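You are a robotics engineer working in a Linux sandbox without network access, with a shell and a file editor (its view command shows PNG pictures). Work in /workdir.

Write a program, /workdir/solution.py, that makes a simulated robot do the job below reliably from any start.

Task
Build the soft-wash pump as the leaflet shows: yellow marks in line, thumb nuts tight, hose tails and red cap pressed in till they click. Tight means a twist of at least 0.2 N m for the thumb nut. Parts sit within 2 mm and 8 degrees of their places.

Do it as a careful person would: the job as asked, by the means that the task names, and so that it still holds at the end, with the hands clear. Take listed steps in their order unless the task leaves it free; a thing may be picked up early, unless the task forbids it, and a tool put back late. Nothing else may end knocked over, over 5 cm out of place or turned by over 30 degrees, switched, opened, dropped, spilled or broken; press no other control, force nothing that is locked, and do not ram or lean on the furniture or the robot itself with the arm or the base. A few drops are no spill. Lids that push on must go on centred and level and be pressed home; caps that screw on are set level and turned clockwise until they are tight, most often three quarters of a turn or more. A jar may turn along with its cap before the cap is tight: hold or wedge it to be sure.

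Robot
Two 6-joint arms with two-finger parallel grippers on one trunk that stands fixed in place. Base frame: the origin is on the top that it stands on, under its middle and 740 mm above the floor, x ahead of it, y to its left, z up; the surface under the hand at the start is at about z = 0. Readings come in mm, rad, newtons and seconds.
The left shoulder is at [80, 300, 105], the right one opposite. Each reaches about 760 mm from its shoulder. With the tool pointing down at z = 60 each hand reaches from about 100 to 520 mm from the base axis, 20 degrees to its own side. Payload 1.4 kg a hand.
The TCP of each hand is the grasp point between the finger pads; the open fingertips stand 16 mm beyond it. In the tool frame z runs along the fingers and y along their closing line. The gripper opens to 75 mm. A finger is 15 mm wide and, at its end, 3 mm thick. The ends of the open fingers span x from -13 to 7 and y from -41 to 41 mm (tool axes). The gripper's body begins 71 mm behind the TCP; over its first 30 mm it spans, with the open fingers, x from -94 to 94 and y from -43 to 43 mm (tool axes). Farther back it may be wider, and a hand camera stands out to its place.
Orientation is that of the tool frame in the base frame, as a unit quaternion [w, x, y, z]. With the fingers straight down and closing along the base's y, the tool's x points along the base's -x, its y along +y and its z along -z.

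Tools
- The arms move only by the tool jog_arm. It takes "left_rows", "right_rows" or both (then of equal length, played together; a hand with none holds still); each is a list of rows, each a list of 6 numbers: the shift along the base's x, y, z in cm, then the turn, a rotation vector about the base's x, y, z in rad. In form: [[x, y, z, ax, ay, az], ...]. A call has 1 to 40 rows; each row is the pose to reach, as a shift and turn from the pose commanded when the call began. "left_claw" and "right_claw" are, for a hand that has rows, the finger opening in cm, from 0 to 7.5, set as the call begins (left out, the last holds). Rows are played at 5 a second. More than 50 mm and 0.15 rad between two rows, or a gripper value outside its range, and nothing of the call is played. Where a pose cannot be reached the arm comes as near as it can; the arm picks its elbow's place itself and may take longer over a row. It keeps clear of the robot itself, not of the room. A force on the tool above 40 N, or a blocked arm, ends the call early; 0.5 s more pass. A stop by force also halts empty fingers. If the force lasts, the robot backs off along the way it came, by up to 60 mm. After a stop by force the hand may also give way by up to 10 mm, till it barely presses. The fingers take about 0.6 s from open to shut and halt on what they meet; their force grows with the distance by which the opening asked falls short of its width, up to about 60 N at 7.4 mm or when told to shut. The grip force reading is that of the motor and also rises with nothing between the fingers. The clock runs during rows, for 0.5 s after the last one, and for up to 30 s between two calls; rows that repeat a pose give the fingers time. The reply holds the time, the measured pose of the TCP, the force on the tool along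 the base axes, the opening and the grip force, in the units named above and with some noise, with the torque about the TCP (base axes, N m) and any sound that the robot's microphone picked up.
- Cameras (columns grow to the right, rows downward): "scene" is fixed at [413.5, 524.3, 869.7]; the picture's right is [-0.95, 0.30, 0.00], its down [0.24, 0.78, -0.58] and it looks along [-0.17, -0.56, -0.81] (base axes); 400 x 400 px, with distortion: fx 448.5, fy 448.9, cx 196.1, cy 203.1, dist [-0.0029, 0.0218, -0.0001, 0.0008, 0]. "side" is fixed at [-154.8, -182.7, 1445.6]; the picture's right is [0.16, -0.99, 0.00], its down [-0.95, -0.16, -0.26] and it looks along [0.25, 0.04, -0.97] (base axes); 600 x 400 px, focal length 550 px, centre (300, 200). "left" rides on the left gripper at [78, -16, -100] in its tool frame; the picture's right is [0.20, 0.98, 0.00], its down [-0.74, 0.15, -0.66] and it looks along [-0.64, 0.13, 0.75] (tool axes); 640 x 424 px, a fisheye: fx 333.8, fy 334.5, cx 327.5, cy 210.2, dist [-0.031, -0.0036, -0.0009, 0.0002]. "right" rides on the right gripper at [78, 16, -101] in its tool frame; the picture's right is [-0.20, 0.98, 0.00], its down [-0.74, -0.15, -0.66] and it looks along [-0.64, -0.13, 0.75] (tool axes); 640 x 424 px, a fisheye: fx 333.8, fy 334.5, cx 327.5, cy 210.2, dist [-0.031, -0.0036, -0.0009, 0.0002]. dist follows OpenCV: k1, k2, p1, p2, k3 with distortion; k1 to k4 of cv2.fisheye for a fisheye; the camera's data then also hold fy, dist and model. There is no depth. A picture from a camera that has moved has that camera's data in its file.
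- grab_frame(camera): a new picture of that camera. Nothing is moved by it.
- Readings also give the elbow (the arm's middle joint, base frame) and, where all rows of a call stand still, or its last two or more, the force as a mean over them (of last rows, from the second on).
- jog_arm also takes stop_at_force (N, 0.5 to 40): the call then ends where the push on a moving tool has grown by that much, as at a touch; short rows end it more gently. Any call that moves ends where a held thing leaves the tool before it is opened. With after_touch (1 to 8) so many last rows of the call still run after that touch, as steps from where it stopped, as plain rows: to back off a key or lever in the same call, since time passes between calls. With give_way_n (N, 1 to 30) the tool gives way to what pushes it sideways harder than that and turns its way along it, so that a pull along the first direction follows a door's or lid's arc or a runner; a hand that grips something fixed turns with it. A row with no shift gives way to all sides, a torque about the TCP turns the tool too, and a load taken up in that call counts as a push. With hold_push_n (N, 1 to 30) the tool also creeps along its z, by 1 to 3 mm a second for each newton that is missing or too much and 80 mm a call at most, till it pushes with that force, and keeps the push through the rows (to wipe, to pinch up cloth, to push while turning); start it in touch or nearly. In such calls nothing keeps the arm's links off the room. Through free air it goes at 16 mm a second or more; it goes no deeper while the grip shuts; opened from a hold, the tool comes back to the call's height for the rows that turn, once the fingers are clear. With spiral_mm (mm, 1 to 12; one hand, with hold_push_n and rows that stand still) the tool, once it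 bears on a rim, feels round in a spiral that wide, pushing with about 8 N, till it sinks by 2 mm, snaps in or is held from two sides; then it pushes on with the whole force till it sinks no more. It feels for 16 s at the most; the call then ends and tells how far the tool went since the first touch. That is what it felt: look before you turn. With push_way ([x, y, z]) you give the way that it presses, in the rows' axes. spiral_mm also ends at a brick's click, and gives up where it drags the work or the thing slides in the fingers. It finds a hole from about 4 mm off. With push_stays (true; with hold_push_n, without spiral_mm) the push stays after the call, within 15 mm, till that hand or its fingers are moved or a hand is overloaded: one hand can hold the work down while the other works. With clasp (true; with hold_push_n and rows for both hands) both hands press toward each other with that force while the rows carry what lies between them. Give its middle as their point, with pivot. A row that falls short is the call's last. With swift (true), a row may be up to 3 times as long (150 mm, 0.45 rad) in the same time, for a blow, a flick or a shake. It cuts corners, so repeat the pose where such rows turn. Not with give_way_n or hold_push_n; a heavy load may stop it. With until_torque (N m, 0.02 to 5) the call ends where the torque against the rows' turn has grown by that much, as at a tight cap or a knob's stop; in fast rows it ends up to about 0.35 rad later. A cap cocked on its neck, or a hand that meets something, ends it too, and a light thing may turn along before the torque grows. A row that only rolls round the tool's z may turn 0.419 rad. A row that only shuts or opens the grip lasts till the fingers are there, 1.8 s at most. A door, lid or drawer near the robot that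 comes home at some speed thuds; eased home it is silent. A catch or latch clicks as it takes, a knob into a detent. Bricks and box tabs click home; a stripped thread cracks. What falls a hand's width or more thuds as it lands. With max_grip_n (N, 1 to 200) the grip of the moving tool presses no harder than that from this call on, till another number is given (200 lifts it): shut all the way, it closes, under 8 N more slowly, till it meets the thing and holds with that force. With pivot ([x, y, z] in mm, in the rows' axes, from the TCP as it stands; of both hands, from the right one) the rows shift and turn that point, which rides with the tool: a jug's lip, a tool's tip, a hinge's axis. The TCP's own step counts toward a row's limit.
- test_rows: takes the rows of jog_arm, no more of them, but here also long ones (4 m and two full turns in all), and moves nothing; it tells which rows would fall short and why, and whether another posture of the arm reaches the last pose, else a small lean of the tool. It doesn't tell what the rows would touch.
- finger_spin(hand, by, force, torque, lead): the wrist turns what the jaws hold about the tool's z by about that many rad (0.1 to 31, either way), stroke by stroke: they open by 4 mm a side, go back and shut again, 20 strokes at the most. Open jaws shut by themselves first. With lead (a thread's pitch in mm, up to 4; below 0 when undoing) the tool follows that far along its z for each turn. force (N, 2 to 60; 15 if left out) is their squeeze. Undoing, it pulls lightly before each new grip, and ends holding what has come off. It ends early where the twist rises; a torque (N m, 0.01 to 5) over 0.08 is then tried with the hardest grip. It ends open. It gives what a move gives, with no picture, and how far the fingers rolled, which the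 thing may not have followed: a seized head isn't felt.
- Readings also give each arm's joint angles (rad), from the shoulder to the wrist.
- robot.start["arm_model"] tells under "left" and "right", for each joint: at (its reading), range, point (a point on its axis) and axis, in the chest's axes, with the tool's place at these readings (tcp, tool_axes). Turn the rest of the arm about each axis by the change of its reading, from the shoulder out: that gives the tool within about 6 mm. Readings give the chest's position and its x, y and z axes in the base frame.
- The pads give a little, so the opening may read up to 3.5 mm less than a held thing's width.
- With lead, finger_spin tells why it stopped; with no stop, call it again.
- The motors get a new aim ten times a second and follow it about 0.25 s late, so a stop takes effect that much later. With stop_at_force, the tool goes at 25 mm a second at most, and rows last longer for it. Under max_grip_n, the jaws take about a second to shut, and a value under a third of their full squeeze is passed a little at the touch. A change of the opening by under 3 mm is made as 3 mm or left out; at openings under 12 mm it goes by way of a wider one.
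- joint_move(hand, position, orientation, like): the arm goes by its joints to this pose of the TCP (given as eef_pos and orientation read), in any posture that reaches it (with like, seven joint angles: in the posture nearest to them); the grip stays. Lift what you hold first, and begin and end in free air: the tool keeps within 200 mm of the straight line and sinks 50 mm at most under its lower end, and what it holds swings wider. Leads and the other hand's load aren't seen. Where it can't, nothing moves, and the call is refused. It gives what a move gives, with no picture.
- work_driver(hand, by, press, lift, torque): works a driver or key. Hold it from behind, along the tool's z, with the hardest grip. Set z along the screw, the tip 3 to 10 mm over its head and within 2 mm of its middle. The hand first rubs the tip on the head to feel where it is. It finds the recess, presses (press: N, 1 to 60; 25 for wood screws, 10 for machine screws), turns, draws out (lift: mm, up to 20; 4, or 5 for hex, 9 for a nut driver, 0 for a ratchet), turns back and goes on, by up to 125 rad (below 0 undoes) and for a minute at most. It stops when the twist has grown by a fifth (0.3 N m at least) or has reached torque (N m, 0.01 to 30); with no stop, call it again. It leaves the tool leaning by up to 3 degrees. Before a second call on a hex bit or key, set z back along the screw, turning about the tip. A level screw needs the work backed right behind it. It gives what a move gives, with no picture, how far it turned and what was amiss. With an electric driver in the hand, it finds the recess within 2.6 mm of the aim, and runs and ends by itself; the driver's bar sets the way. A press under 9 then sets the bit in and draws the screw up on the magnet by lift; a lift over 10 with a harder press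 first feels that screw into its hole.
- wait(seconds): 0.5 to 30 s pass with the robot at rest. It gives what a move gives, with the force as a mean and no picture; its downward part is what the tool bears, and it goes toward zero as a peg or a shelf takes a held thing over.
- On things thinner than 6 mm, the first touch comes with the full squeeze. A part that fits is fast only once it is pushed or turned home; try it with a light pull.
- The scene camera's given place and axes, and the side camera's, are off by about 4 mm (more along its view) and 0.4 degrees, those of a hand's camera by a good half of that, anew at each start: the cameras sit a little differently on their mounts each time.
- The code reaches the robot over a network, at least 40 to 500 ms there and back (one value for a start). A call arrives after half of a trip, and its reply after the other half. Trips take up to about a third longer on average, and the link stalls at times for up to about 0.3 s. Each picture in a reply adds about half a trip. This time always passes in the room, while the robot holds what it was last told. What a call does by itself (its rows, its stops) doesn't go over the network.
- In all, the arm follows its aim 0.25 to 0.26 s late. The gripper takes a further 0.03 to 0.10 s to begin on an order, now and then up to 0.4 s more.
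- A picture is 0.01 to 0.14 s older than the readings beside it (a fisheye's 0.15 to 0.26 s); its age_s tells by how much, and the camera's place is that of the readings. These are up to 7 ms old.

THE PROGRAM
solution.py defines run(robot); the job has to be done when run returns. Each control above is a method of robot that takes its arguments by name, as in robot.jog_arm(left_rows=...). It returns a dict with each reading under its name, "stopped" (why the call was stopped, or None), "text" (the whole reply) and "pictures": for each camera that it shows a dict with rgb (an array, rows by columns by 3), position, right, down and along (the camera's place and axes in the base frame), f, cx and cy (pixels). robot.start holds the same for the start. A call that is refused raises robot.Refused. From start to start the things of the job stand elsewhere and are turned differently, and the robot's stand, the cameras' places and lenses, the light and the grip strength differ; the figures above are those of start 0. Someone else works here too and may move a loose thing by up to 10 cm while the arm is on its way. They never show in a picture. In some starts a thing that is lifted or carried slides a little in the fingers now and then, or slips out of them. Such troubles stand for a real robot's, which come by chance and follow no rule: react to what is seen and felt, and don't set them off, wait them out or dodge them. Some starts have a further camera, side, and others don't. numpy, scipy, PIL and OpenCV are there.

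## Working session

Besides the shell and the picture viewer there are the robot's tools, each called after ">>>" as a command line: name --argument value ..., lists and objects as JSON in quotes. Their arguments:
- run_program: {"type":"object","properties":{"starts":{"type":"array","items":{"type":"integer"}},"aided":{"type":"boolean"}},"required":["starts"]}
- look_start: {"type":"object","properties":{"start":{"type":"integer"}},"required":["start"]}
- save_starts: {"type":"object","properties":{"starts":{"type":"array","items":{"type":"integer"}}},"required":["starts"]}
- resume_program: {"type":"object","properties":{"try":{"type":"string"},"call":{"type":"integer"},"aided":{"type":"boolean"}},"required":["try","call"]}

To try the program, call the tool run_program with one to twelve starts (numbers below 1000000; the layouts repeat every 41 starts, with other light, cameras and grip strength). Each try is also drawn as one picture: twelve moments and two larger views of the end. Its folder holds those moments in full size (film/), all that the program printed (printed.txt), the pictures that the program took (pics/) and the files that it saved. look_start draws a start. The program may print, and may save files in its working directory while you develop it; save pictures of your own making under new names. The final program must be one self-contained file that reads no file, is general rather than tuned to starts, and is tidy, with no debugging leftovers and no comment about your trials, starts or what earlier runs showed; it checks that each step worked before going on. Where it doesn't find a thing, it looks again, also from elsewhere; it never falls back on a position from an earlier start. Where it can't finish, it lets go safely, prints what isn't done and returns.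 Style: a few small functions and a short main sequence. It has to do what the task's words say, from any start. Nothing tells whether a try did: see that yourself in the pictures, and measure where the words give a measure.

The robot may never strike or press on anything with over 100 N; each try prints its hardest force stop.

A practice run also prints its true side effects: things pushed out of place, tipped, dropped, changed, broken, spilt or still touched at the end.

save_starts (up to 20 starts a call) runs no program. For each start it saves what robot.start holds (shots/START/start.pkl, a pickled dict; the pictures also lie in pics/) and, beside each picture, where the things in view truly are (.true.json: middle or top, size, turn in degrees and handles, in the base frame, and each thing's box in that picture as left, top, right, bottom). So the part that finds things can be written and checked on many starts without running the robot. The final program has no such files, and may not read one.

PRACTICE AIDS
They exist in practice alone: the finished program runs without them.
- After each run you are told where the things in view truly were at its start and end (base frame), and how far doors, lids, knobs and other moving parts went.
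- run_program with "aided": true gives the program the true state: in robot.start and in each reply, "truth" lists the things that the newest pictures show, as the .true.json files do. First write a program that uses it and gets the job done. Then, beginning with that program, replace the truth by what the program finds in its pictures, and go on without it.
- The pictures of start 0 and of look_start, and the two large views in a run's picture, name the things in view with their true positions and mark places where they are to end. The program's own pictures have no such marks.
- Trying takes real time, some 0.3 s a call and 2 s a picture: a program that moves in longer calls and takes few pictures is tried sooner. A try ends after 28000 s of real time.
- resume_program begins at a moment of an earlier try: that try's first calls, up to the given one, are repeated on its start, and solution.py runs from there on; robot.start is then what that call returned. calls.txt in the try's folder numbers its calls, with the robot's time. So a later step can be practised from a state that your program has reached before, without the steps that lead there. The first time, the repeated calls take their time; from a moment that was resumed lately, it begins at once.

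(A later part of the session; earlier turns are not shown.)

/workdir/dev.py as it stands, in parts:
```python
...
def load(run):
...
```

```bash
cd /workdir && cat dbg.py aid.py pk.py nn.sh show.py ed.py | head -220; ls runs/036_start174 | head; tail -5 runs/036_start174/printed.txt
```

```text
import pickle as _pk, traceback as _tb, io as _io, os as _os, base64 as _b64, zlib as _zl
np.set_printoptions(suppress=True, linewidth=200, precision=1)
LOG, MOVES, DEG, NOTES = [], [], np.array([1, 1, 1, 57.3, 57.3, 57.3]), []
_shot = Arm.shot
def _s(self):
    s = _shot(self)
    s.n = len(LOG)
    LOG.append(dict(h=self.name, angles=s.angles, gap=self.gap, frame=s.frame, errors=self.errors.copy(), t=self.reply['time_s'], masked=np.packbits(s.masked), draw=[], text=[], truth=TRUTH[0]))
    return s
Arm.shot = _s
CALLS = [0]
def note(shot, *items, draw=()):
    def f(x):
        if isinstance(x, Fit): return 'sh %.2f/%d' % (x.share, x.count)
        if isinstance(x, float): return '%.2f' % x
        return str(x)
    text = ' '.join(map(f, items))
    NOTES.append('c%d ' % CALLS[0] + ('#%d ' % shot.n if shot is not None else '') + text)
    if shot is not None:
        LOG[shot.n]['text'].append(text); LOG[shot.n]['others'] = getattr(shot, 'others', None)
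        for bodies, frame, others in draw:
            view = shot.close_up() if len(bodies) == 1 and bodies[0][0] is not SHAPES['motor'] else shot
            LOG[shot.n]['draw'].append(view.outline([(s, frame @ a) for s, a in bodies], others)[1].astype(np.float32))
            LOG[shot.n].setdefault('fits', []).append(([(next(k for k in SHAPES if SHAPES[k] is s), a) for s, a in bodies], frame))
class _Proxy:
    def __init__(s, r): s.r = r; s.start = r.start; s.Refused = r.Refused
    def __getattr__(s, name):
        fn = getattr(s.r, name)
        def call(**o):
            rep = fn(**o); CALLS[0] += 1
            if 'truth' in rep: TRUTH[0] = rep['truth']
            if name in ('grab_frame', 'test_rows'): return rep
            for l in rep['text'].split('\n'):
                if l and not (l.startswith(('left_', 'right_', 'time_s', 'chest', 'head pan')) or 'joints allow' in l): note(None, '  !', l[:300])
            return rep
        return call
TRUTH = [None]
_play = Arm.play
def _p(self, path, **o):
    a0, q0 = self.aim, self.angles
    r = _play(self, path, **o)
    MOVES.append(dict(c=CALLS[0], h=self.name, aim0=a0, q0=q0, path=np.array(path), q=self.angles, o=o, force=self.force, moment=self.reply[self.name + '_moment'], gap=self.gap))
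    return r
Arm.play = _p
class _P(_pk.Pickler):
    def persistent_id(s, o):
        if isinstance(o, _Proxy): return 'robot'
        if isinstance(o, type) and globals().get(o.__name__) is o and o.__module__ == Arm.__module__: return 'class ' + o.__name__
        if isinstance(o, Shape):
            for k in SHAPES:
                if SHAPES[k] is o: return 'shape ' + k
        if isinstance(o, Shot): return 'none'
        if isinstance(o, dict) and 'pictures' in o: return 'reply'
def checkpoint(scene, name):
    b = _io.BytesIO(); _P(b).dump((CALLS[0], scene)); open('cp_%s.pkl' % name, 'wb').write(b.getvalue()); note(None, 'CHECKPOINT', name)
def restore(robot, data):
    class U(_pk.Unpickler):
        def persistent_load(s, i): return robot if i == 'robot' else robot.start if i == 'reply' else None if i == 'none' else globals()[i[6:]] if i[0] == 'c' else SHAPES[i[6:]]
    CALLS[0], scene = U(_io.BytesIO(data)).load()
    for t in scene.loose: t.close_ups = []; t.tried = []
    return scene
_run = run
def run(robot):
    try:
        _run(_Proxy(robot))
    except Exception:
        note(None, _tb.format_exc()); print(_tb.format_exc()[-600:])
    open('notes.txt', 'w').write('\n'.join(NOTES) + '\n')
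    _pk.dump(({k: v for k, v in robot.start.items() if k != 'truth'}, LOG, MOVES), open('log.pkl', 'wb'))
def probe_torque(arm, nut, grasps, limit):
    path = arm.solve(nut @ grasps)
    path = np.vstack([path[0]] + [arm.stretch(a, b) for a, b in zip(path[:-1:2], path[2::2])])
    arm.play([path[0]] * 4, **{arm.name + "_claw": 0})
    r = arm.play([*path[1:], path[-1]], until_torque=limit)
    note(None, 'PROBE', limit, r, arm.reply['stopped'], arm.reply[arm.name + '_moment'], len(path), np.abs(path - arm.angles).max(1).argmin())
    arm.grip(39.6); note(None, 'after', (arm.angles - arm.aim) * 1000); arm.settle(); note(None, 'after', (arm.angles - arm.aim) * 1000)
TRIES = 5


NAME={'cam bearing':'bearing','diaphragm piston':'piston','inlet valve':'inlet','outlet valve':'outlet','thumb nut':'nut','hose tail':'tail','drive housing':'housing','diaphragm plate':'diaphragm','valve plate':'plate','pump cover':'cover'}
def thing_of(t):
    k = NAME.get(t['name']) or ('cap' if 'cap' in t['name'] else None)
    if k is None: return None
    yaw = t['yaw'] + (90 if k in PLATES else 180 if k == 'nut' else 0)
    th = Thing(k, SHAPES[k].resting(np.radians(t['tilt']), np.radians(yaw), np.array(t['centre']) * (1, 1, 0)))
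    th.frame[2, 3] += t['centre'][2] - th.middle[2] if abs(t['centre'][2] - th.middle[2]) > 2.5 else 0
    return th
# peck statistics by kind: pecks per insertion
import sys,glob,re,collections
st=collections.defaultdict(list)
for d in sorted(glob.glob(f'/workdir/runs/{sys.argv[1]}*')):
    kind=None;n=0
    for l in open(d+'/notes.txt'):
        w=l.split()
        if len(w)<2: continue
        if w[1]=='PLAN':
            if n: st[kind].append(n)
            kind=w[2];n=0
        if w[1]=='peck': n+=1
    if n: st[kind].append(n)
for k,v in st.items(): print(k,len(v),' '.join(map(str,v)))
#!/bin/bash
# nn.sh RUN from-pattern nth count : notes from the nth match on
awk -v p="$2" -v n="${3:-1}" '$0~p{k++} k>=n' runs/$1/notes.txt | grep -v "miss \|stops so\|guesses\|CHECKPOINT" | sed 's/  */ /g' | cut -c1-${5:-140} | head -${4:-30}
# show.py RUN n n n ... [-c crop] : pictures with the fitted outlines
from dev import *
a=sys.argv[2:]; crop=0; sc=1.0; cols=3; plain='-p' in a
if plain: a.remove('-p')
for fl in ('-c','-s','-n'):
    if fl in a:
        i=a.index(fl); v=float(a[i+1]); del a[i:i+2]
        if fl=='-c': crop=int(v)
        elif fl=='-s': sc=v
        else: cols=int(v)
d=glob.glob(f'/workdir/runs/{sys.argv[1]}*')[0]; LOG=pickle.load(open(d+'/log.pkl','rb'))[1]
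fs=sorted([f for f in glob.glob(d+'/pics/*.png') if f.endswith(('left.png','right.png'))],key=lambda f:int(f.split('/')[-1].split('_')[0]))[-len(LOG):]
ns=[k for x in a for k in (range(int(x.split('-')[0]),int(x.split('-')[1])+1) if '-' in x else [int(x)])]; ims=[]
for n in ns:
    e=LOG[n]; im=(255*(cv2.imread(fs[n])/255.)**.6).astype(np.uint8)
    m=(e['draw'][0].min(0)+e['draw'][0].max(0))/2 if e['draw'] and len(e['draw'][0]) else np.array([320,180])
    M=np.array([[sc,0,sc*(crop/2-m[0])],[0,sc,sc*(crop/2-m[1])]]) if crop else np.array([[sc,0,0],[0,sc,0.]]); M[:,2]+=(sc-1)/2*0
    im=cv2.warpAffine(im,M,(int(crop*sc),)*2 if crop else (int(640*sc),int(424*sc)),flags=cv2.INTER_CUBIC)
    for px,col in zip([] if plain else e['draw'],[(255,255,0),(255,0,255),(0,255,255)]*3):
        for u in px@M[:,:2].T+M[:,2]: cv2.circle(im,tuple(np.round(u).astype(int)),0 if sc<2 else 1,col,-1)
    cv2.putText(im,f'{n} '+' '.join(t.split()[0] for t in e['text']),(3,12),0,0.42,(0,255,255),1); ims.append(im)
sheet(ims,min(cols,len(ims)))
def sub(f,a,b):
    f='/workdir/src/'+f+('' if f.endswith('.py') else '.py') if '/' not in f and f[1]=='_' else f
    s=open(f).read(); assert a in s,(f,a); open(f,'w').write(s.replace(a,b,1))
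def cut(f,a,b,new):
    """replaces from the start of a up to (not including) b; b=None: to the end"""
    f='/workdir/src/'+f+('' if f.endswith('.py') else '.py') if '/' not in f and f[1]=='_' else f
    s=open(f).read(); i=s.index(a); j=len(s) if b is None else s.index(b,i+1); open(f,'w').write(s[:i]+new+s[j:])
calls.txt
cp_0.pkl
cp_1.pkl
cp_10.pkl
cp_11.pkl
cp_12.pkl
cp_13.pkl
cp_14.pkl
cp_15.pkl
cp_16.pkl
Trying again: the tail did not go in
Trying again: the tail did not go in
Trying again: the tail did not go in
Trying again: the tail did not go in
Stopped, as the tail failed too often. Not done: tail, tail
```

```bash
cd /workdir && for r in runs/036_*; do echo $r; grep -E "PROBE" $r/notes.txt | cut -c1-170; done
```

```text
runs/036_start164
c682 PROBE 0.30 False stopped in row 3 (right hand): the torque grew by the amount asked; the commanded pose is now the measured one [0.02, 0.12, -0.1] 19 1
c774 PROBE 0.42 False stopped in row 3 (right hand): the torque grew by the amount asked; the commanded pose is now the measured one [0.07, -0.03, -0.04] 19 1
c938 PROBE 0.55 False stopped in row 4 (right hand): the torque grew by the amount asked; the commanded pose is now the measured one [0.14, 0.13, -0.11] 19 3
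runs/036_start165
c697 PROBE 0.30 False stopped in row 3 (right hand): the torque grew by the amount asked; the commanded pose is now the measured one [0.2, 0.13, -0.08] 19 1
c805 PROBE 0.42 False stopped in row 3 (right hand): the torque grew by the amount asked; the commanded pose is now the measured one [-0.06, -0.11, -0.12] 16 0
c918 PROBE 0.55 False stopped in row 17 (right hand): the torque grew by the amount asked; the commanded pose is now the measured one [0.06, -0.02, -0.05] 19 15
runs/036_start166
c750 PROBE 0.30 False stopped in row 2 (left hand): the torque grew by the amount asked; the commanded pose is now the measured one [0.12, 0.05, 0.0] 19 0
c841 PROBE 0.42 False stopped in row 4 (left hand): the torque grew by the amount asked; the commanded pose is now the measured one [-0.09, -0.04, -0.04] 19 3
c941 PROBE 0.55 False stopped in row 3 (left hand): the torque grew by the amount asked; the commanded pose is now the measured one [-0.03, -0.09, -0.09] 19 2
runs/036_start167
c1203 PROBE 0.30 False stopped in row 2 (left hand): the torque grew by the amount asked; the commanded pose is now the measured one [0.01, 0.02, -0.17] 19 1
c1324 PROBE 0.42 False stopped in row 3 (left hand): the torque grew by the amount asked; the commanded pose is now the measured one [-0.01, -0.03, -0.17] 16 1
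c1427 PROBE 0.55 False stopped in row 3 (left hand): the torque grew by the amount asked; the commanded pose is now the measured one [0.11, -0.04, -0.17] 19 1
runs/036_start170
c954 PROBE 0.30 False stopped in row 2 (left hand): the torque grew by the amount asked; the commanded pose is now the measured one [-0.02, -0.07, -0.09] 19 0
c1045 PROBE 0.42 False stopped in row 3 (left hand): the torque grew by the amount asked; the commanded pose is now the measured one [-0.03, -0.03, -0.07] 19 1
c1136 PROBE 0.55 False stopped in row 4 (left hand): the torque grew by the amount asked; the commanded pose is now the measured one [0.13, -0.18, -0.05] 19 3
runs/036_start172
c709 PROBE 0.30 False stopped in row 3 (left hand): the torque grew by the amount asked; the commanded pose is now the measured one [-0.06, -0.11, -0.45] 19 1
c805 PROBE 0.42 False stopped in row 3 (left hand): the torque grew by the amount asked; the commanded pose is now the measured one [0.1, 0.05, -0.13] 19 0
c915 PROBE 0.55 False stopped in row 3 (left hand): the torque grew by the amount asked; the commanded pose is now the measured one [0.21, 0.01, -0.17] 20 1
runs/036_start174
c676 PROBE 0.30 False stopped in row 3 (left hand): the torque grew by the amount asked; the commanded pose is now the measured one [-0.05, -0.02, -0.16] 19 0
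c779 PROBE 0.42 False stopped in row 3 (left hand): the torque grew by the amount asked; the commanded pose is now the measured one [-0.04, -0.11, -0.24] 16 1
c873 PROBE 0.55 False stopped in row 6 (left hand): the torque grew by the amount asked; the commanded pose is now the measured one [0.12, -0.02, -0.14] 19 4
runs/036_start175
c843 PROBE 0.30 False stopped in row 2 (left hand): the torque grew by the amount asked; the commanded pose is now the measured one [0.08, 0.02, -0.11] 19 0
c947 PROBE 0.42 False stopped in row 3 (left hand): the torque grew by the amount asked; the commanded pose is now the measured one [0.14, 0.01, -0.12] 16 1
c1039 PROBE 0.55 False stopped in row 3 (left hand): the torque grew by the amount asked; the commanded pose is now the measured one [0.1, -0.07, -0.02] 19 2
runs/036_start176
c742 PROBE 0.30 False stopped in row 3 (left hand): the torque grew by the amount asked; the commanded pose is now the measured one [0.02, -0.02, -0.13] 19 1
c860 PROBE 0.42 False stopped in row 3 (left hand): the torque grew by the amount asked; the commanded pose is now the measured one [-0.08, -0.05, -0.14] 16 0
c951 PROBE 0.55 False stopped in row 3 (left hand): the torque grew by the amount asked; the commanded pose is now the measured one [0.11, 0.01, -0.02] 19 2
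runs/036_start177
c894 PROBE 0.30 False stopped in row 3 (left hand): the torque grew by the amount asked; the commanded pose is now the measured one [-0.06, 0.03, -0.11] 19 1
c988 PROBE 0.42 False stopped in row 3 (left hand): the torque grew by the amount asked; the commanded pose is now the measured one [0.05, 0.01, -0.1] 19 0
c1087 PROBE 0.55 False stopped in row 5 (left hand): the torque grew by the amount asked; the commanded pose is now the measured one [0.09, -0.02, -0.06] 19 4
runs/036_start178
c736 PROBE 0.30 False stopped in row 2 (right hand): the torque grew by the amount asked; the commanded pose is now the measured one [0.12, 0.3, -0.09] 16 0
c1018 PROBE 0.42 False stopped in row 5 (right hand): the torque grew by the amount asked; the commanded pose is now the measured one [0.01, 0.14, -0.06] 19 3
runs/036_start179
```

```bash
cd /workdir && ./nn.sh 036_start174 "PLAN tail" 1 75 170
```

```text
c930 PLAN tail right [ 423.6 -168.7 8.3] None
c936 #214 INSPECT tail tail [2.3 0.8 0.1] 0.13 0.62 1.00
c936 #214 locate tail [-0.2 0. 0.1 -0.5 1.3 -0. ] sh 0.62/136
c939 #215 locate tail [-0.9 0.1 1.6 -0.5 1.3 -0.3] sh 0.62/272
c943 #216 locate tail [-1.4 0. 2.5 -0.4 1. -0.5] sh 0.68/404
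c944 gap 15.40 16.50 52.70
c946 #217 held [-0.4 0.8 -0.3 0. -0.1 0.1] sh 0.73/95 sh 0.72/95
c946 best tool 0.52
c949 #218 held [ 0. -0.1 -0. 0.1 0.2 0.6] sh 0.62/84 sh 0.61/84
c949 #218 pump [-2.2 -0.4 -0.9 -0.9 -0. -0.3] sh 0.65/315
c949 #218 part [ 0.2 0.2 0.1 0.1 0.2 -0. ] sh 0.57/86 sh 0.57/86
c949 #218 OFFSET tail [ 3.1 -1.7 9.8] [ 1.2 0.1 80.3] step [ 0.1 0.1 0. 0. 0.1 -0. ] [1.2 0.7 1. ]
c951 WATCH 207 [8. 8. 7.8]
c957 #219 pump [-1.3 -0.6 -0.1 -0.4 -0.1 -0.8] sh 0.77/394
c957 #220 pump [-0.1 0.3 1.8 0.2 -0.3 -1. ] sh 0.69/1085
c957 #219 part [ 0.2 -0. -0.1 0. 0. -0. ] sh 0.51/45 sh 0.53/36
c957 #220 part [ 0.6 0.3 0.7 0.1 0.1 -0. ] sh 0.53/88 sh 0.51/86
c957 #219 OFFSET tail [-0.9 2. 3.1] [-0.3 0.7 81. ] step [0.4 0.5 0.6 0.1 0.1 0. ] [ 0.7 1.2 -0.9]
c958 peck [-0.2 -0.3 -1.2] [-0. -0. 0.] [0. 0.5 0.7]
c959 peck [-0.5 -0. -0.4] [0.5 0.3 0. ] [ 0.7 -0.3 2.5]
c963 #221 pump [-1.8 0.3 0.3 -0.1 0.1 -1.1] sh 0.75/423
c963 #222 pump [-0. 0.5 1.9 0.2 -0.3 -0.3] sh 0.70/1077
c963 #221 part [-0.1 0.1 -0.1 0. 0. -0. ] sh 0.49/45 sh 0.49/45
c963 #222 part [ 0.2 0.9 -0.5 -0.1 0. -0. ] sh 0.61/77 sh 0.60/75
c963 #221 OFFSET tail [1.7 0.1 0.2] [-0.7 0.6 81.1] step [ 0. 0.6 0. -0.3 -0.1 -0. ] [-0.5 0.3 -0.5]
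c964 peck [-0.8 -1.1 2.4] [0. 0. 0.] [0.2 0.1 0.9]
c965 peck [-1.2 -0.3 1.1] [-0.6 -0.2 0. ] [-0.7 0.7 1.7]
c966 peck [-0.3 -0.1 1.8] [ 0.8 -0.3 0. ] [-0.6 -0.9 1.1]
c967 peck [ 0.5 -0.2 2.8] [-0.5 0.9 0. ] [-1.6 -2.1 0.7]
c968 peck [-1.5 -1.3 3.3] [-0.3 -1.2 0. ] [ 0.8 -0.4 1.7]
c972 #223 pump [-1.5 -0.9 -0.3 -0.4 -0.1 -0.4] sh 0.72/354
c972 #224 pump [ 0. 0.7 2. 0.2 -0.3 -0.7] sh 0.68/1099
c972 #223 part [-0.2 -0.2 0.3 0.1 0.1 -0. ] sh 0.54/69 sh 0.58/69
c972 #224 part [ 0.1 0.2 0. 0.3 -0.1 -0. ] sh 0.46/102 sh 0.48/102
c972 #223 OFFSET tail [-1.3 -0.9 5.8] [ 0.6 -0.2 80.5] step [-0.1 0. 0.3 0. -0. -0. ] [ 0.2 -1.1 -1. ]
c973 peck [0.3 0.1 2.4] [0. 0. 0.] [ 0.6 -0.6 0.7]
c974 peck [-1.7 0.5 2.9] [-0.6 -0. 0. ] [ 0.6 -0.3 1.2]
c975 peck [-0.1 -0.3 2.9] [ 0.6 -0.6 0. ] [ 1. -0.5 0.7]
c976 peck [0.3 1.3 0.9] [-0.1 1. 0. ] [0.1 0.2 0. ]
c977 peck [-0.8 -0.8 2.3] [-0.7 -1. 0. ] [-0.1 0.3 0.3]
c978 peck [0.2 0.3 1.6] [1.3 0.3 0. ] [0.6 0.5 1.9]
c979 peck [-0.9 1.1 0.4] [-1.3 0.8 0. ] [1.6 1.8 0.9]
c980 peck [ 0.6 -1.8 -0.4] [ 0.4 -1.5 0. ] [-0.4 -0.7 0.5]
c984 #225 pump [-1.5 -0.6 -0.5 -0.5 -0.2 -0.4] sh 0.71/388
c984 #226 pump [ 0.1 0.9 1.6 0.2 -0.3 -0.8] sh 0.68/1094
c984 #225 part [ 0.1 -0.2 -0.1 0.2 0.1 -0. ] sh 0.50/60 sh 0.50/60
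c984 #226 part [ 0.7 1.1 -0.2 -0.2 -0.1 -0. ] sh 0.57/96 sh 0.61/99
c984 #225 OFFSET tail [-0.1 0.3 4.5] [-0.2 0.2 80.4] step [ 0.4 0.8 0.3 -0.1 -0. -0. ] [ 0.1 -0.1 -1.5]
c985 peck [-0.3 0.5 4.2] [ 0. -0. 0.] [ 1.2 -0.3 -0.6]
c986 peck [-1.2 0.3 4.4] [-0.2 0.6 0. ] [-1.1 -1.8 0.7]
c987 peck [ 0.2 -0.8 3.5] [-0.3 -0.8 0. ] [-0.1 0.3 1.4]
c988 peck [ 1.3 -0.3 3.5] [0.9 0.4 0. ] [-0.6 0.3 2.1]
c989 peck [-1.2 0.9 4.7] [-1.1 0.4 0. ] [ 0.1 -0.5 1.4]
c990 peck [0.4 0.1 1.3] [ 0.7 -1.2 0. ] [-2.1 -2.3 1.1]
c991 peck [0.9 0.5 3.5] [0.3 1.4 0. ] [-0.3 0.1 0.8]
c992 peck [-1.3 -0.4 2.1] [-1.3 -0.9 0. ] [0.9 0.6 1. ]
c993 peck [ 0.7 -0.6 2.2] [ 1.7 -0.2 0. ] [ 0.1 -0.1 0.6]
c994 peck [0.5 1. 3.8] [-1.1 1.4 0. ] [-2.2 -1.9 1.2]
c995 peck [-0.1 -1. 4.5] [-0.1 -1.9 0. ] [-1.4 -1. 0.8]
c996 peck [1.1 1.9 3.7] [1.4 1.4 0. ] [-2.4 -2. 0.7]
c1000 #227 pump [-1.1 -1. -0.5 -0.5 -0.3 -0.5] sh 0.68/354
c1000 #228 pump [ 0.1 1.1 1.2 0.4 -0.2 -0.8] sh 0.67/1103
c1000 #227 part [-0. -0.3 0.3 0.1 0.2 -0. ] sh 0.49/59 sh 0.54/59
c1000 #228 part [-0.1 0.4 -0.5 0.2 -0.2 -0. ] sh 0.59/96 sh 0.63/97
c1000 #227 OFFSET tail [0.7 1.5 6.5] [-0.2 -0.2 80.6] step [-0.1 0. -0. -0.1 -0.2 -0. ] [ 1.6 1.7 -0.3]
c1000 TROUBLE the tail did not go in
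c1002 best tool 0.26
c1011 cost 9.66 0.50 1.88
c1011 PLAN tail right [491. -96.9 8.3] None
c1016 #229 INSPECT tail tail [1.9 2.5 2. ] 0.56 0.69 1.00
c1016 #229 locate tail [ 0. 0. 0.8 -0.5 1.6 0. ] sh 0.69/134
c1019 #230 locate tail [-0.8 0.1 1.4 -0.4 1.2 -0.2] sh 0.69/267
c1023 #231 locate tail [ 0.2 0.1 -0.3 -0.1 0.3 0.1] sh 0.55/398
c1024 gap 15.40 16.50 53.00
c1026 #232 held [ 0.1 0.7 -0.1 0. -0.1 0. ] sh 0.72/89 sh 0.71/89
```

```bash
cd /workdir && python3 show.py 036_start174 219-224 -c 200 -s 2.5 -n 3
```

```text
(no output)
```

View /workdir/v/a.png

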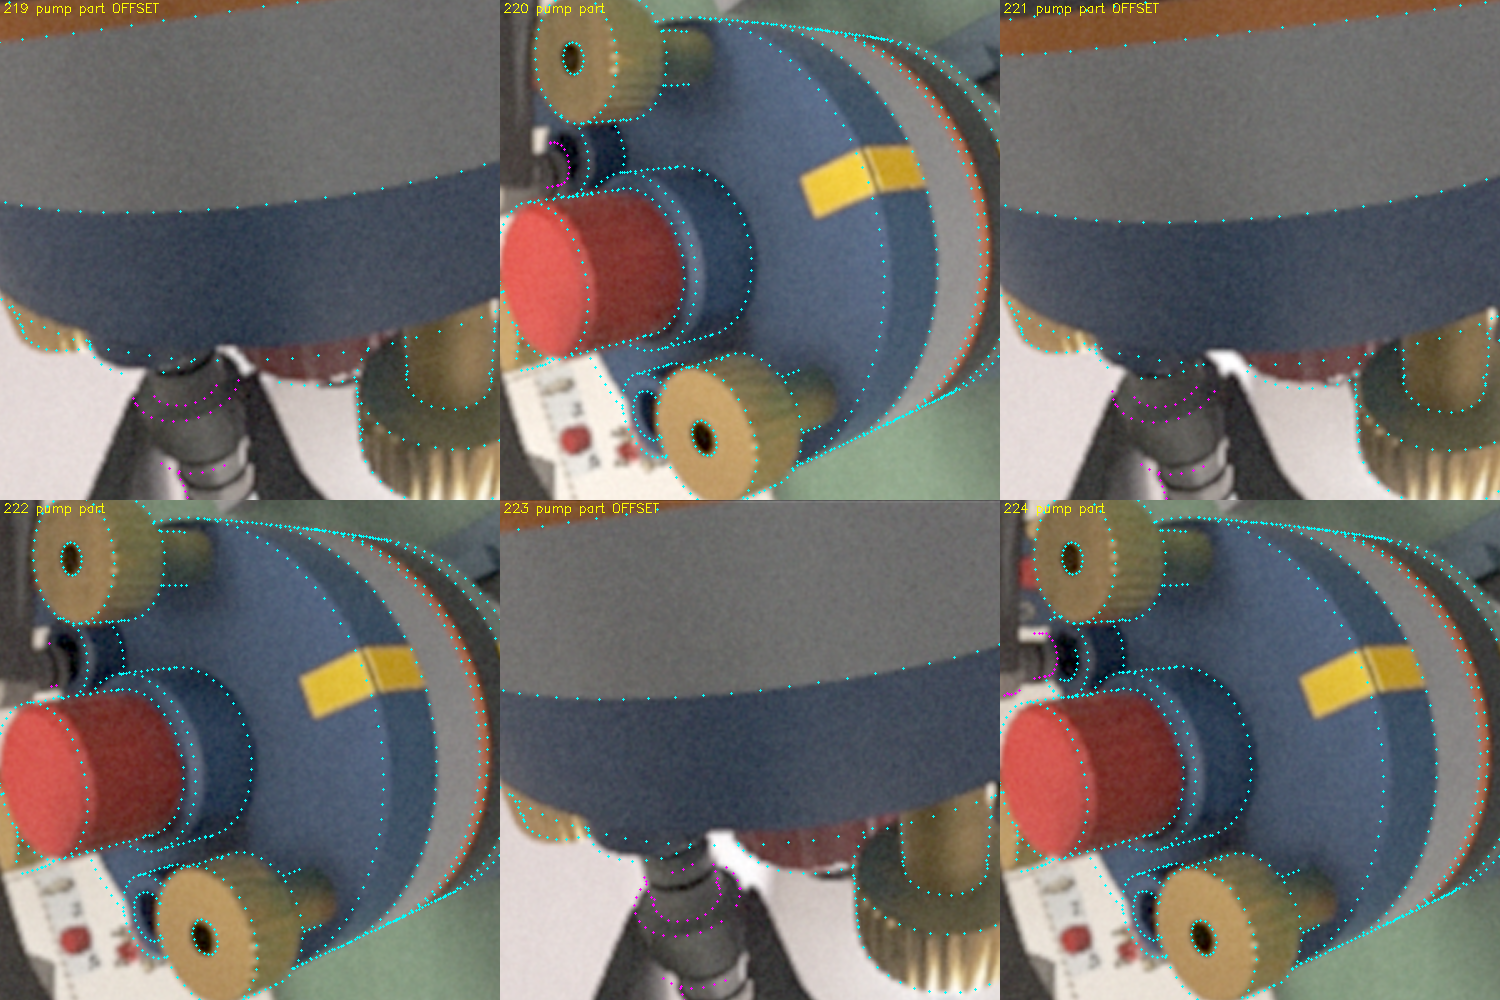

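```bash
cd /workdir && cat dev.py | head -50; cat > q14.py <<'E'
import pickle,sys,numpy as np
np.set_printoptions(suppress=True,linewidth=200,precision=0)
st,LOG,M=pickle.load(open(f'runs/{sys.argv[1]}/log.pkl','rb'))
for m in M:
    if int(sys.argv[2])<=m['c']<=int(sys.argv[3]):
        print(m['c'],m['h'][0],len(m['path']),np.round(m['q'],2)*100,'miss',(m['q']-m['path'][-1])*1000,np.round(m['force'],1).tolist(),m['moment'],m['gap'])
E
python3 q14.py 036_start174 949 990
```

```text
import glob,pickle,json,sys
exec(''.join(open(f).read() for f in sorted(glob.glob('/workdir/src/[a-y]_*.py'))))
np.set_printoptions(suppress=True,linewidth=200,precision=2)
def draw(shot,bodies,others=(),crop=None,sc=2,text='',at=None):
    _,px,_=shot.outline(bodies,others) if bodies else (0,np.zeros((0,2)),0)
    im=(255*(shot.rgb[:,:,::-1].clip(0,255)/255.)**0.65).astype(np.uint8); im[shot.masked]=im[shot.masked]*0.8+(0,0,40)
    if crop:
        m=at if at is not None else ((px.min(0)+px.max(0))/2 if len(px) else np.array([320,150])); M=np.array([[sc,0,crop/2*sc-sc*m[0]],[0,sc,crop/2*sc-sc*m[1]]]); size=(int(crop*sc),)*2
    else: M=np.array([[sc,0,0],[0,sc,0.]]); size=(int(640*sc),int(424*sc))
    im=cv2.warpAffine(im,M,size,flags=cv2.INTER_CUBIC)
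    for u in px@M[:,:2].T+M[:,2]: cv2.circle(im,tuple(np.round(u).astype(int)),0 if sc<1.5 else 1,(255,255,0),-1)
    cv2.putText(im,text,(3,12),0,0.42,(0,255,255),1); return im
def sheet(ims,cols,name='a'):
    ims=list(ims)
    while len(ims)%cols: ims.append(ims[0]*0)
    cv2.imwrite(f'/workdir/v/{name}.png',np.vstack([np.hstack(ims[i:i+cols]) for i in range(0,len(ims),cols)]))

class FakeRobot:
    def __init__(s,st): s.start=st
def load(run):
    d=glob.glob(f'/workdir/runs/{run}')[0]
    st,LOG=pickle.load(open(d+'/log.pkl','rb'))[:2]
    if 'right' not in st['pictures'] or 'left' not in st['pictures']: st=pickle.load(open('/workdir/shots/%s/start.pkl'%d.split('start')[-1],'rb'))
    arms={h:Arm(FakeRobot(st),h) for h in HANDS}
    fs=sorted([f for f in glob.glob(d+'/pics/*.png') if not f.split('/')[-1].startswith('000_') and f.endswith(('left.png','right.png'))],key=lambda f:int(f.split('/')[-1].split('_')[0]))
    fs=fs[-len(LOG):]
    class L:
        def __len__(s): return len(LOG)
        def __getitem__(s,i):
            e=LOG[i]; pic=dict(st['pictures'][e['h']]); pic['rgb']=cv2.imread(fs[i])[:,:,::-1]
            sh=Shot(pic); a=arms[e['h']]; sh.arm,sh.angles,sh.gap,sh.frame,sh.n,sh.e=a,e['angles'],e['gap'],e['frame'],i,e
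            a.errors=e['errors']; sh.masked=np.unpackbits(e['masked']).reshape(424,640)>0; sh.file=fs[i]; return sh
    return arms,L()

import io,time
def checkpoint_of(path):
    st=pickle.load(open(path.rsplit('/',1)[0]+'/log.pkl','rb'))[0]; robot=FakeRobot(st)
    class U(pickle.Unpickler):
        def persistent_load(s,i): return robot if i=='robot' else st if i=='reply' else None if i=='none' else globals()[i[6:]] if i[0]=='c' else SHAPES[i[6:]]
    return U(open(path,'rb')).load()[1]
def note(*a,**k): pass
DEG=np.array([1,1,1,57.3,57.3,57.3])
950 r 3 [  77.   39.  207. -115.  -59.   20.] miss [-4. -0. -2. -7. -1.  6.] [0.6, 0.8, -0.1] [0.04, 0.07, 0.05] 15.4
951 l 1 [ 80. -10. 130. 140.  -1.  -0.] miss [-2.  4. -1. -2. -6. -3.] [0.4, 0.1, 0.3] [0.01, -0.04, 0.04] 0.0
952 l 16 [ 19. -40. 208.  71.  82. -75.] miss [  2.   3. -12.  13. -15.   1.] [1.8, 0.1, 2.7] [0.03, 0.06, 0.0] 0.0
953 l 8 [ 20. -41. 209.  70.  83. -75.] miss [ 2. -0. -2.  4. -8. -0.] [0.1, 0.5, 0.7] [0.02, 0.02, 0.05] 0.0
954 r 3 [  78.   39.  207. -115.  -59.   20.] miss [-2. -0.  0. -3. -3.  3.] [-2.3, -2.1, 0.1] [0.06, -0.04, -0.01] 15.4
955 r 12 [  78.   40.  207. -114.  -59.   19.] miss [ 2.  2. -0.  4. -2. -2.] [0.7, 1.2, -0.9] [0.0, 0.01, 0.08] 15.4
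958 r 15 [  77.   42.  208. -120.  -60.   20.] miss [-2. -7. -5.  2. -6.  1.] [0.0, 0.5, 0.7] [-0.01, 0.01, 0.04] 15.4
959 r 15 [  77.   42.  208. -121.  -59.   20.] miss [  1. -10.   1.  -5.   1.  -1.] [0.7, -0.3, 2.5] [-0.02, 0.05, -0.01] 15.4
960 r 4 [  77.   41.  208. -118.  -60.   20.] miss [ -0.  13.   7. -17.  -1.   5.] [-0.2, -0.5, -2.1] [0.02, -0.04, 0.09] 15.4
961 r 12 [  77.   41.  207. -117.  -59.   20.] miss [-1. 10.  1. -4.  2.  1.] [-0.5, 0.3, -0.5] [0.03, 0.04, -0.01] 15.4
964 r 15 [  77.   41.  209. -122.  -59.   21.] miss [ -1. -18.  -1.   7.  -2.  -0.] [0.2, 0.1, 0.9] [0.0, -0.02, 0.01] 15.4
965 r 15 [  77.   42.  209. -122.  -59.   21.] miss [ -1. -12.  -2.  -0.  -4.   2.] [-0.7, 0.7, 1.7] [-0.07, 0.01, -0.01] 15.4
966 r 15 [  77.   42.  209. -122.  -59.   21.] miss [  2. -14.  -0.  -2.   1.   2.] [-0.6, -0.9, 1.1] [-0.04, 0.0, 0.02] 15.4
967 r 15 [  77.   42.  208. -122.  -59.   21.] miss [ -4. -14.  -2.  -3.  -4.   4.] [-1.6, -2.1, 0.7] [0.01, -0.04, -0.01] 15.4
968 r 15 [  77.   41.  209. -122.  -59.   21.] miss [ -1. -18.  -1.   1.  -6.   0.] [0.8, -0.4, 1.7] [0.0, 0.02, -0.01] 15.4
969 r 4 [  77.   40.  209. -118.  -59.   21.] miss [-1.  4. 11. -2. -4.  3.] [-0.2, -0.4, -2.3] [0.02, -0.05, 0.02] 15.4
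970 r 12 [  77.   40.  209. -119.  -59.   21.] miss [ -2.  -2.   7. -10.  -3.   5.] [0.2, -1.1, -1.0] [0.05, -0.01, -0.06] 15.4
973 r 15 [  77.   41.  208. -120.  -60.   20.] miss [ -1. -15.  -9.  14.  -2.  -5.] [0.6, -0.6, 0.7] [0.03, -0.01, 0.02] 15.4
974 r 15 [  78.   41.  209. -121.  -59.   20.] miss [  3. -17.  -6.  10.   3.  -3.] [0.6, -0.3, 1.2] [-0.02, -0.03, 0.02] 15.4
975 r 15 [  77.   41.  208. -120.  -60.   20.] miss [  2. -18.  -8.  16.  -2.  -3.] [1.0, -0.5, 0.7] [-0.04, 0.0, 0.02] 15.4
976 r 15 [  77.   42.  208. -120.  -59.   20.] miss [  2. -15.  -7.  18.   3.  -4.] [0.1, 0.2, 0.0] [-0.05, 0.03, 0.02] 15.4
977 r 15 [  77.   41.  209. -121.  -59.   20.] miss [  2. -14.  -7.  10.   1.  -6.] [-0.1, 0.3, 0.3] [-0.05, -0.01, 0.04] 15.4
978 r 15 [  77.   42.  208. -120.  -60.   20.] miss [  3. -16.  -4.  11.  -0.  -3.] [0.6, 0.5, 1.9] [-0.08, 0.03, 0.04] 15.4
979 r 15 [  78.   41.  209. -120.  -59.   20.] miss [  4. -14.  -5.  13.   6.  -7.] [1.6, 1.8, 0.9] [-0.06, 0.05, 0.04] 15.4
980 r 15 [  77.   42.  209. -120.  -60.   20.] miss [  0. -12.  -7.  15.  -5.  -3.] [-0.4, -0.7, 0.5] [-0.09, 0.02, 0.0] 15.4
981 r 4 [  77.   41.  208. -117.  -60.   20.] miss [ 1.  5.  5.  4. -4. -2.] [2.8, 1.3, -3.0] [0.0, 0.0, 0.08] 15.4
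982 r 12 [  77.   40.  208. -117.  -59.   20.] miss [ 1. -2.  1.  8.  0. -4.] [0.1, -0.1, -1.5] [0.04, -0.03, -0.02] 15.4
985 r 15 [  77.   41.  209. -121.  -59.   20.] miss [  1. -15.  -9.   4.   1.  -3.] [1.2, -0.3, -0.6] [0.0, 0.0, 0.07] 15.4
986 r 15 [  77.   41.  209. -121.  -59.   20.] miss [  2. -20.  -5.   8.   1.  -3.] [-1.1, -1.8, 0.7] [-0.04, 0.02, 0.02] 15.4
987 r 15 [  77.   41.  209. -121.  -60.   21.] miss [ -1. -14.  -9.   5.  -3.   0.] [-0.1, 0.3, 1.4] [-0.05, 0.04, -0.03] 15.4
988 r 15 [  77.   42.  208. -121.  -60.   20.] miss [ -2. -16.  -7.   8.  -5.  -3.] [-0.6, 0.3, 2.1] [-0.05, 0.0, -0.01] 15.4
989 r 15 [  77.   41.  209. -121.  -59.   20.] miss [  0. -15. -10.   4.  -0.   1.] [0.1, -0.5, 1.4] [0.0, 0.01, -0.04] 15.4
990 r 15 [  77.   42.  209. -121.  -60.   20.] miss [  2.  -9. -10.   7.  -1.  -4.] [-2.1, -2.3, 1.1] [-0.04, 0.02, 0.05] 15.4
```

```bash
cd /workdir && cat > ins.py <<'E'
# ins.py RUN [kinds] [min pecks]: insertions in short
import sys,glob,re
kinds=sys.argv[2].split(',') if len(sys.argv)>2 and sys.argv[2]!='all' else None; least=int(sys.argv[3]) if len(sys.argv)>3 else 0
for d in sorted(glob.glob(f'/workdir/runs/{sys.argv[1]}*')):
    out=[];cur=None;pitch=None
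    for l in open(d+'/notes.txt'):
        w=l.replace('[',' ').replace(']',' ').split()
        if len(w)<2: continue
        if w[1]=='cost': pitch=w[-1]
        if w[1]=='PLAN': cur=dict(k=w[2],h=w[3][0],c=w[0],p=pitch,s=[],n=0); out.append(cur)
        if cur is None: continue
        if w[1]=='peck': cur['s'].append('%.0f'%float(w[4])); cur['n']+=1
        if len(w)>2 and w[2]=='OFFSET': cur['s'].append('%s(%.0f %.0f %.0f)'%(w[1],*map(float,w[4:7])))
        if w[1]=='TROUBLE': cur['s'].append('TROUBLE '+' '.join(w[2:]))
        if len(w)>2 and w[2]=='SEATED': cur['s'].append('S'+max(w[4:8],key=lambda x:float(x.split('/')[1])))
    for c in out:
        if (kinds is None or c['k'] in kinds) and c['n']>=least and c['n']: print(d[-3:],c['c'],c['k'],c['h'],'p',c['p'],' '.join(c['s']))
E
python3 ins.py 036 nut 8 | cut -c1-330
```

```text
165 c596 nut r p 1.00 #168(-1 -1 8) #169(0 1 4) -1 -1 #171(0 2 -1) 2 2 2 2 2 #173(1 -2 8) -2 #175(0 1 -1) S-0.0/0.85 S0.6/0.50 S1.3/0.96
166 c571 nut r p 1.50 #162(2 -0 8) #163(-4 -1 3) 2 2 #165(-0 -1 3) 2 0 -0 -0 -0 #167(-0 0 -0) -1 -1 -1 -1 -0 -1 -0 -0 #169(-0 1 -0) -1 9 8 9 8 8 5 7 6 7 8 8 #171(1 -0 14) TROUBLE the nut did not go in
167 c847 nut r p -0.88 #219(0 -0 2) #220(0 -0 -1) -1 -2 #222(0 0 -0) #224(0 0 -1) #226(0 1 -1) #228(-1 1 13) -1 -1 -1 -1 -1 #230(0 -0 4) -1 -1 -1 -1 -1 -1 -1 -1 #232(0 1 -0) -1 -1 -1 1 -1 -1 2 -1 2 -1 -1 -0 #234(-1 -1 9) TROUBLE the nut did not go in
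167 c941 nut r p 1.62 #240(-1 -1 2) #241(-1 0 3) -2 #243(0 -0 -1) #245(0 0 -1) #247(-0 0 -1) #249(-0 0 -0) -1 -1 -1 -1 -1 #251(-0 0 -1) -1 -1 -2 #253(-0 0 -0) #255(-0 0 -0) -1 -1 -1 -1 -1 -1 8 10 11 11 12 12 #257(-1 -0 14) TROUBLE the nut did not go in
167 c1030 nut r p -0.88 #263(-0 -0 -2) #264(-0 -0 10) -1 -1 #266(1 1 7) -1 -1 -1 -1 -1 #268(-2 -0 7) -1 -1 -1 -1 -1 -1 -1 -1 #270(1 1 2) -1 -1 -1 -1 -1 -1 -1 #272(0 0 -1) #274(-0 1 -1) #276(-0 1 -1) #278(-0 -2 6) TROUBLE the nut did not go in
167 c1216 nut l p -0.75 #297(-1 1 4) #298(-0 1 5) 0 1 #300(-1 -1 5) 0 0 0 -0 0 #302(-0 1 6) 1 -2 #304(-1 -1 -2) S0.1/0.85 S-0.2/0.82
170 c635 nut r p 1.12 #175(-1 -3 6) #176(-2 2 2) 2 2 #178(0 -1 2) 2 2 2 1 2 #180(0 -1 5) 2 -1 -1 -1 -1 -1 -1 -1 #182(1 1 4) 0 -2 #184(1 2 1) #186(-1 -0 4) TROUBLE the nut did not go in
170 c758 nut l p -0.75 #200(-1 3 6) #201(1 1 3) -1 -1 #203(0 -0 3) -1 -2 #205(0 0 -0) #207(0 -1 6) 2 2 -1 -1 -1 -1 -1 -1 #209(-1 0 4) -1 -1 -1 -1 -1 -1 -1 -1 -1 -1 -1 -1 #211(-0 1 4) TROUBLE the nut did not go in
170 c838 nut l p -0.88 #217(-2 2 6) #218(3 3 5) 2 2 #220(-3 0 4) 2 1 -1 -1 -1 #222(1 -1 4) 2 2 -1 -1 -1 -1 -1 -1 #224(0 1 -1) -2 #226(-0 1 -2) S0.6/0.89 S0.3/0.82
172 c810 nut r p 1.00 #194(0 -1 5) #195(1 -1 3) -1 1 #197(0 1 4) -1 -1 -0 -1 1 #199(-0 1 7) -1 -0 2 -1 #201(-0 -1 -2) S2.1/0.93 S0.1/0.80 S0.5/0.65
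175 c564 nut l p 1.00 #159(-1 1 4) #160(0 2 4) -0 -0 #162(0 0 4) -1 -1 -1 -1 -1 #164(-0 0 5) 2 -1 -1 -1 -1 -1 -0 -0 #166(-0 0 5) 2 -1 -1 -1 2 2 -1 2 -1 -1 2 -0 #168(-1 0 6) TROUBLE the nut did not go in
175 c647 nut r p 1.62 #174(0 0 7) #175(-1 -0 3) 2 2 #177(0 1 -1) -1 -1 -1 -1 -1 #179(0 0 -1) -0 -1 -1 -1 -0 -1 -0 -1 #181(0 1 -0) -1 -0 -0 -0 -0 -0 -0 -0 -0 -0 -0 8 #183(-0 -1 12) TROUBLE the nut did not go in
177 c642 nut r p 1.00 #173(-1 -1 3) #174(2 2 5) -1 -1 #176(-0 -0 3) 1 2 -1 -1 -1 #178(0 1 6) 1 2 -1 -1 -1 -1 -1 -1 #180(-1 0 3) 2 -1 -1 2 2 2 -0 1 2 0 1 -1 #182(-0 -0 6) TROUBLE the nut did not go in
177 c723 nut r p 1.00 #188(-1 1 5) #189(1 -0 3) -1 -1 #191(0 1 5) 2 1 -1 -1 -1 #193(1 -1 6) -1 -1 -1 -1 -1 -1 -1 -1 #195(-1 0 5) 1 2 1 2 2 -1 2 -1 -1 -1 -1 -1 #197(-1 0 5) TROUBLE the nut did not go in
178 c610 nut r p 1.25 #172(-3 2 2) #173(-1 -3 2) 2 -1 #175(-0 -0 -1) 1 1 0 2 2 #177(-1 0 8) 2 2 2 2 -1 -1 2 2 #179(1 0 5) -1 #181(1 0 -1) S0.5/0.87 S0.0/0.81
179 c722 nut r p -0.88 #196(1 -2 5) #197(1 -0 6) -1 -1 #199(-1 -0 3) 2 -1 -0 -1 -1 #201(0 1 6) -1 -1 -1 -0 -1 -1 -0 3 #203(-2 0 6) 1 2 1 -2 #205(-1 0 -1) #207(-1 0 -1) #209(-1 0 -1) #211(-0 -2 9) TROUBLE the nut did not go in
179 c808 nut r p -0.88 #217(-1 -2 7) #218(2 1 5) -1 -1 #220(-0 0 2) -1 -1 -1 2 -1 #222(-2 -0 5) 2 2 -1 -1 -1 2 2 2 #224(0 -1 6) -2 #226(-0 0 -1) #228(-0 0 -1) #230(-0 0 -1) #232(-0 -0 -1) TROUBLE the nut did not go in
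```

```bash
cd /workdir && python3 ins.py 036 tail 8 | cut -c1-300; python3 pk.py 036
```

```text
167 c1483 tail r p 1.38 #342(2 3 6) #343(-1 -2 0) -1 -1 #345(-1 -1 2) -1 -0 -1 -1 -0 #347(0 0 4) -1 -0 0 -0 -0 1 -1 0 #349(-0 1 7) 0 -0 0 -1 0 0 0 0 0 1 1 0 #351(-0 -0 4) TROUBLE the tail did not go in
167 c1658 tail l p -0.88 #376(-2 1 4) #377(-0 -1 3) -0 -1 #379(-0 1 5) -1 -0 -1 -0 -0 #381(1 0 3) -0 -0 -0 -1 -0 -1 -1 -0 #383(0 0 6) -0 -1 0 -2 -1 -0 -3 #385(0 0 -10) S0.0/0.65 S-0.6/0.55 S-0.0/0.55 S-0.1/0.63
170 c1199 tail r p 1.50 #272(0 0 12) #273(0 -1 3) -2 -1 #275(-0 -2 3) 1 -1 -0 -2 -2 #277(-1 -0 1) -0 4 1 0 2 1 0 1 #279(1 0 4) 3 -0 2 0 1 1 0 4 -0 3 3 3 #281(-2 0 7) TROUBLE the tail did not go in
170 c1278 tail r p 1.25 #287(-2 -2 1) #288(-2 -1 1) 0 -0 #290(-1 0 4) 0 -0 0 -0 -1 #292(-1 -0 3) -0 -0 -1 0 -1 -0 -0 -1 #294(1 -0 4) 0 1 0 1 -2 0 1 0 0 0 0 2 #296(-0 0 5) TROUBLE the tail did not go in
170 c1364 tail r p 1.50 #302(-1 1 10) #303(1 1 3) -1 -0 #305(0 -1 5) 0 0 -0 -0 -2 #307(0 1 5) -1 -0 0 0 0 0 0 -0 #309(1 0 3) 0 -0 -1 -1 -1 0 0 0 -0 0 0 1 #311(-3 0 5) TROUBLE the tail did not go in
170 c1514 tail l p 1.38 #332(-1 0 8) #333(-0 3 4) -1 -1 #335(-1 0 3) -0 -0 -0 -0 0 #337(1 0 5) -1 -1 -0 -0 -0 -0 -0 -0 #339(-1 -1 4) -0 -0 -1 -0 -0 -0 -0 -2 -1 -0 -0 -0 #341(-1 0 4) TROUBLE the tail did not go in
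170 c1623 tail l p -1.00 #351(0 0 7) #352(-3 -1 2) 0 -0 #354(3 1 6) 0 0 0 0 0 #356(-3 -2 4) -0 -0 -0 -1 -0 0 -0 -1 #358(2 1 4) -0 -0 -1 -0 -0 -0 -0 -5 #360(-0 1 -10) S2.2/0.56 S-0.1/0.58
174 c930 tail r p 1.75 #218(3 -2 10) #219(-1 2 3) -1 -0 #221(2 0 0) 2 1 2 3 3 #223(-1 -1 6) 2 3 3 1 2 2 0 -0 #225(-0 0 4) 4 4 4 4 5 1 4 2 2 4 4 4 #227(1 2 6) TROUBLE the tail did not go in
174 c1011 tail r p 1.88 #233(4 -0 10) #234(1 3 3) -1 -2 #236(1 -1 -3) 4 1 4 5 4 #238(-0 0 8) 4 2 3 2 3 1 4 3 #240(-0 -0 6) 2 2 2 -0 0 -0 2 2 -0 2 3 1 #242(-1 -0 6) TROUBLE the tail did not go in
174 c1091 tail r p 1.38 #248(3 -1 7) #249(0 -0 2) -1 -1 #251(-2 0 1) 0 -1 3 3 2 #253(1 1 5) 2 2 1 1 2 0 3 1 #255(-0 1 5) -0 -1 2 1 1 2 -0 3 0 2 2 -1 #257(0 0 5) TROUBLE the tail did not go in
174 c1171 tail r p 1.38 #263(3 -2 7) #264(-3 -4 -1) 1 1 #266(1 -0 2) 3 3 2 3 3 #268(1 2 8) 2 2 0 1 1 2 1 1 #270(-2 1 2) 4 2 4 1 2 4 2 4 2 1 4 2 #272(1 -0 7) TROUBLE the tail did not go in
174 c1256 tail r p 1.38 #278(2 -2 10) #279(-1 -0 2) -0 -1 #281(0 0 4) -0 1 -1 0 -0 #283(-1 -0 1) 2 -1 4 2 0 2 2 0 #285(-1 -0 5) 3 3 3 1 1 3 -0 2 4 -0 3 4 #287(1 0 4) TROUBLE the tail did not go in
175 c1107 tail r p 1.62 #248(0 1 9) #249(0 -0 -1) -1 -1 #251(1 1 7) 0 -1 -1 -0 0 #253(1 0 3) 2 2 1 1 0 1 1 0 #255(-1 -0 6) 2 -1 -1 0 -1 -0 0 0 0 0 1 1 #257(-1 0 4) TROUBLE the tail did not go in
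175 c1188 tail r p 1.38 #263(3 4 5) #264(-1 -1 -1) -0 0 #266(-2 -2 6) -1 -0 -1 -0 -1 #268(-0 -0 3) 0 0 0 -0 0 0 0 -0 #270(-1 -0 3) 0 -1 -0 0 -0 0 0 -1 1 0 0 0 #272(-1 0 6) TROUBLE the tail did not go in TROUBLE no place was found to put the tail down TROUBLE no place was found to put the tail down T
176 c1030 tail r p 1.38 #243(3 -2 11) #244(-2 -3 0) 0 2 #246(1 0 3) 2 1 2 3 2 #248(-2 1 5) 2 1 2 2 0 2 2 2 #250(1 -1 6) 2 2 -0 -1 1 -0 2 0 -0 2 2 0 #252(-0 1 4) TROUBLE the tail did not go in
176 c1112 tail r p 1.50 #258(0 1 12) #259(1 -1 3) -1 -1 #261(-0 -1 -4) 2 4 4 2 4 #263(-1 1 7) 3 3 3 3 4 3 5 2 #265(0 -1 5) 2 4 2 1 3 3 3 2 4 3 4 4 #267(0 -0 5) TROUBLE the tail did not go in
177 c1232 tail l p 1.25 #270(-2 -0 2) #271(-1 3 1) -0 0 #273(-0 1 5) 0 -1 -0 0 -1 #275(-0 1 4) 0 -0 0 -0 0 -1 -1 0 #277(-1 -0 6) 0 0 0 -1 -0 -0 -1 0 0 0 -0 -2 #279(2 -1 5) TROUBLE the tail did not go in
bearing 12 5 1 2 13 15 1 4 1 20 1 3 20
housing 12 1 1 1 1 1 1 2 1 1 1 1 1
diaphragm 12 1 1 2 1 1 2 1 1 1 1 2 1
piston 36 2 1 1 1 1 1 2 1 1 4 4 1 2 4 1 1 1 1 1 3 1 1 1 1 1 1 1 1 1 2 1 3 2 2 1 6
plate 12 1 2 1 2 1 1 1 1 1 1 1 1
inlet 36 1 4 2 1 8 5 2 1 1 2 3 2 6 1 1 1 1 1 1 1 1 2 1 1 3 1 1 1 1 2 1 2 4 1 1 1
outlet 12 1 1 2 1 3 2 2 3 1 1 3 1
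cover 12 1 1 1 1 2 2 4 1 1 4 1 1
nut 46 1 1 2 8 1 1 27 2 1 1 27 21 22 2 9 5 17 24 16 1 2 1 2 11 5 1 1 27 27 3 4 2 6 1 2 27 27 1 2 1 16 4 3 19 16 2
cap 10 2 1 1 1 1 1 1 3 1 1
tail 28 2 1 1 5 27 3 22 27 27 27 4 27 23 1 1 27 27 27 27 27 27 27 27 27 2 1 27 7
```

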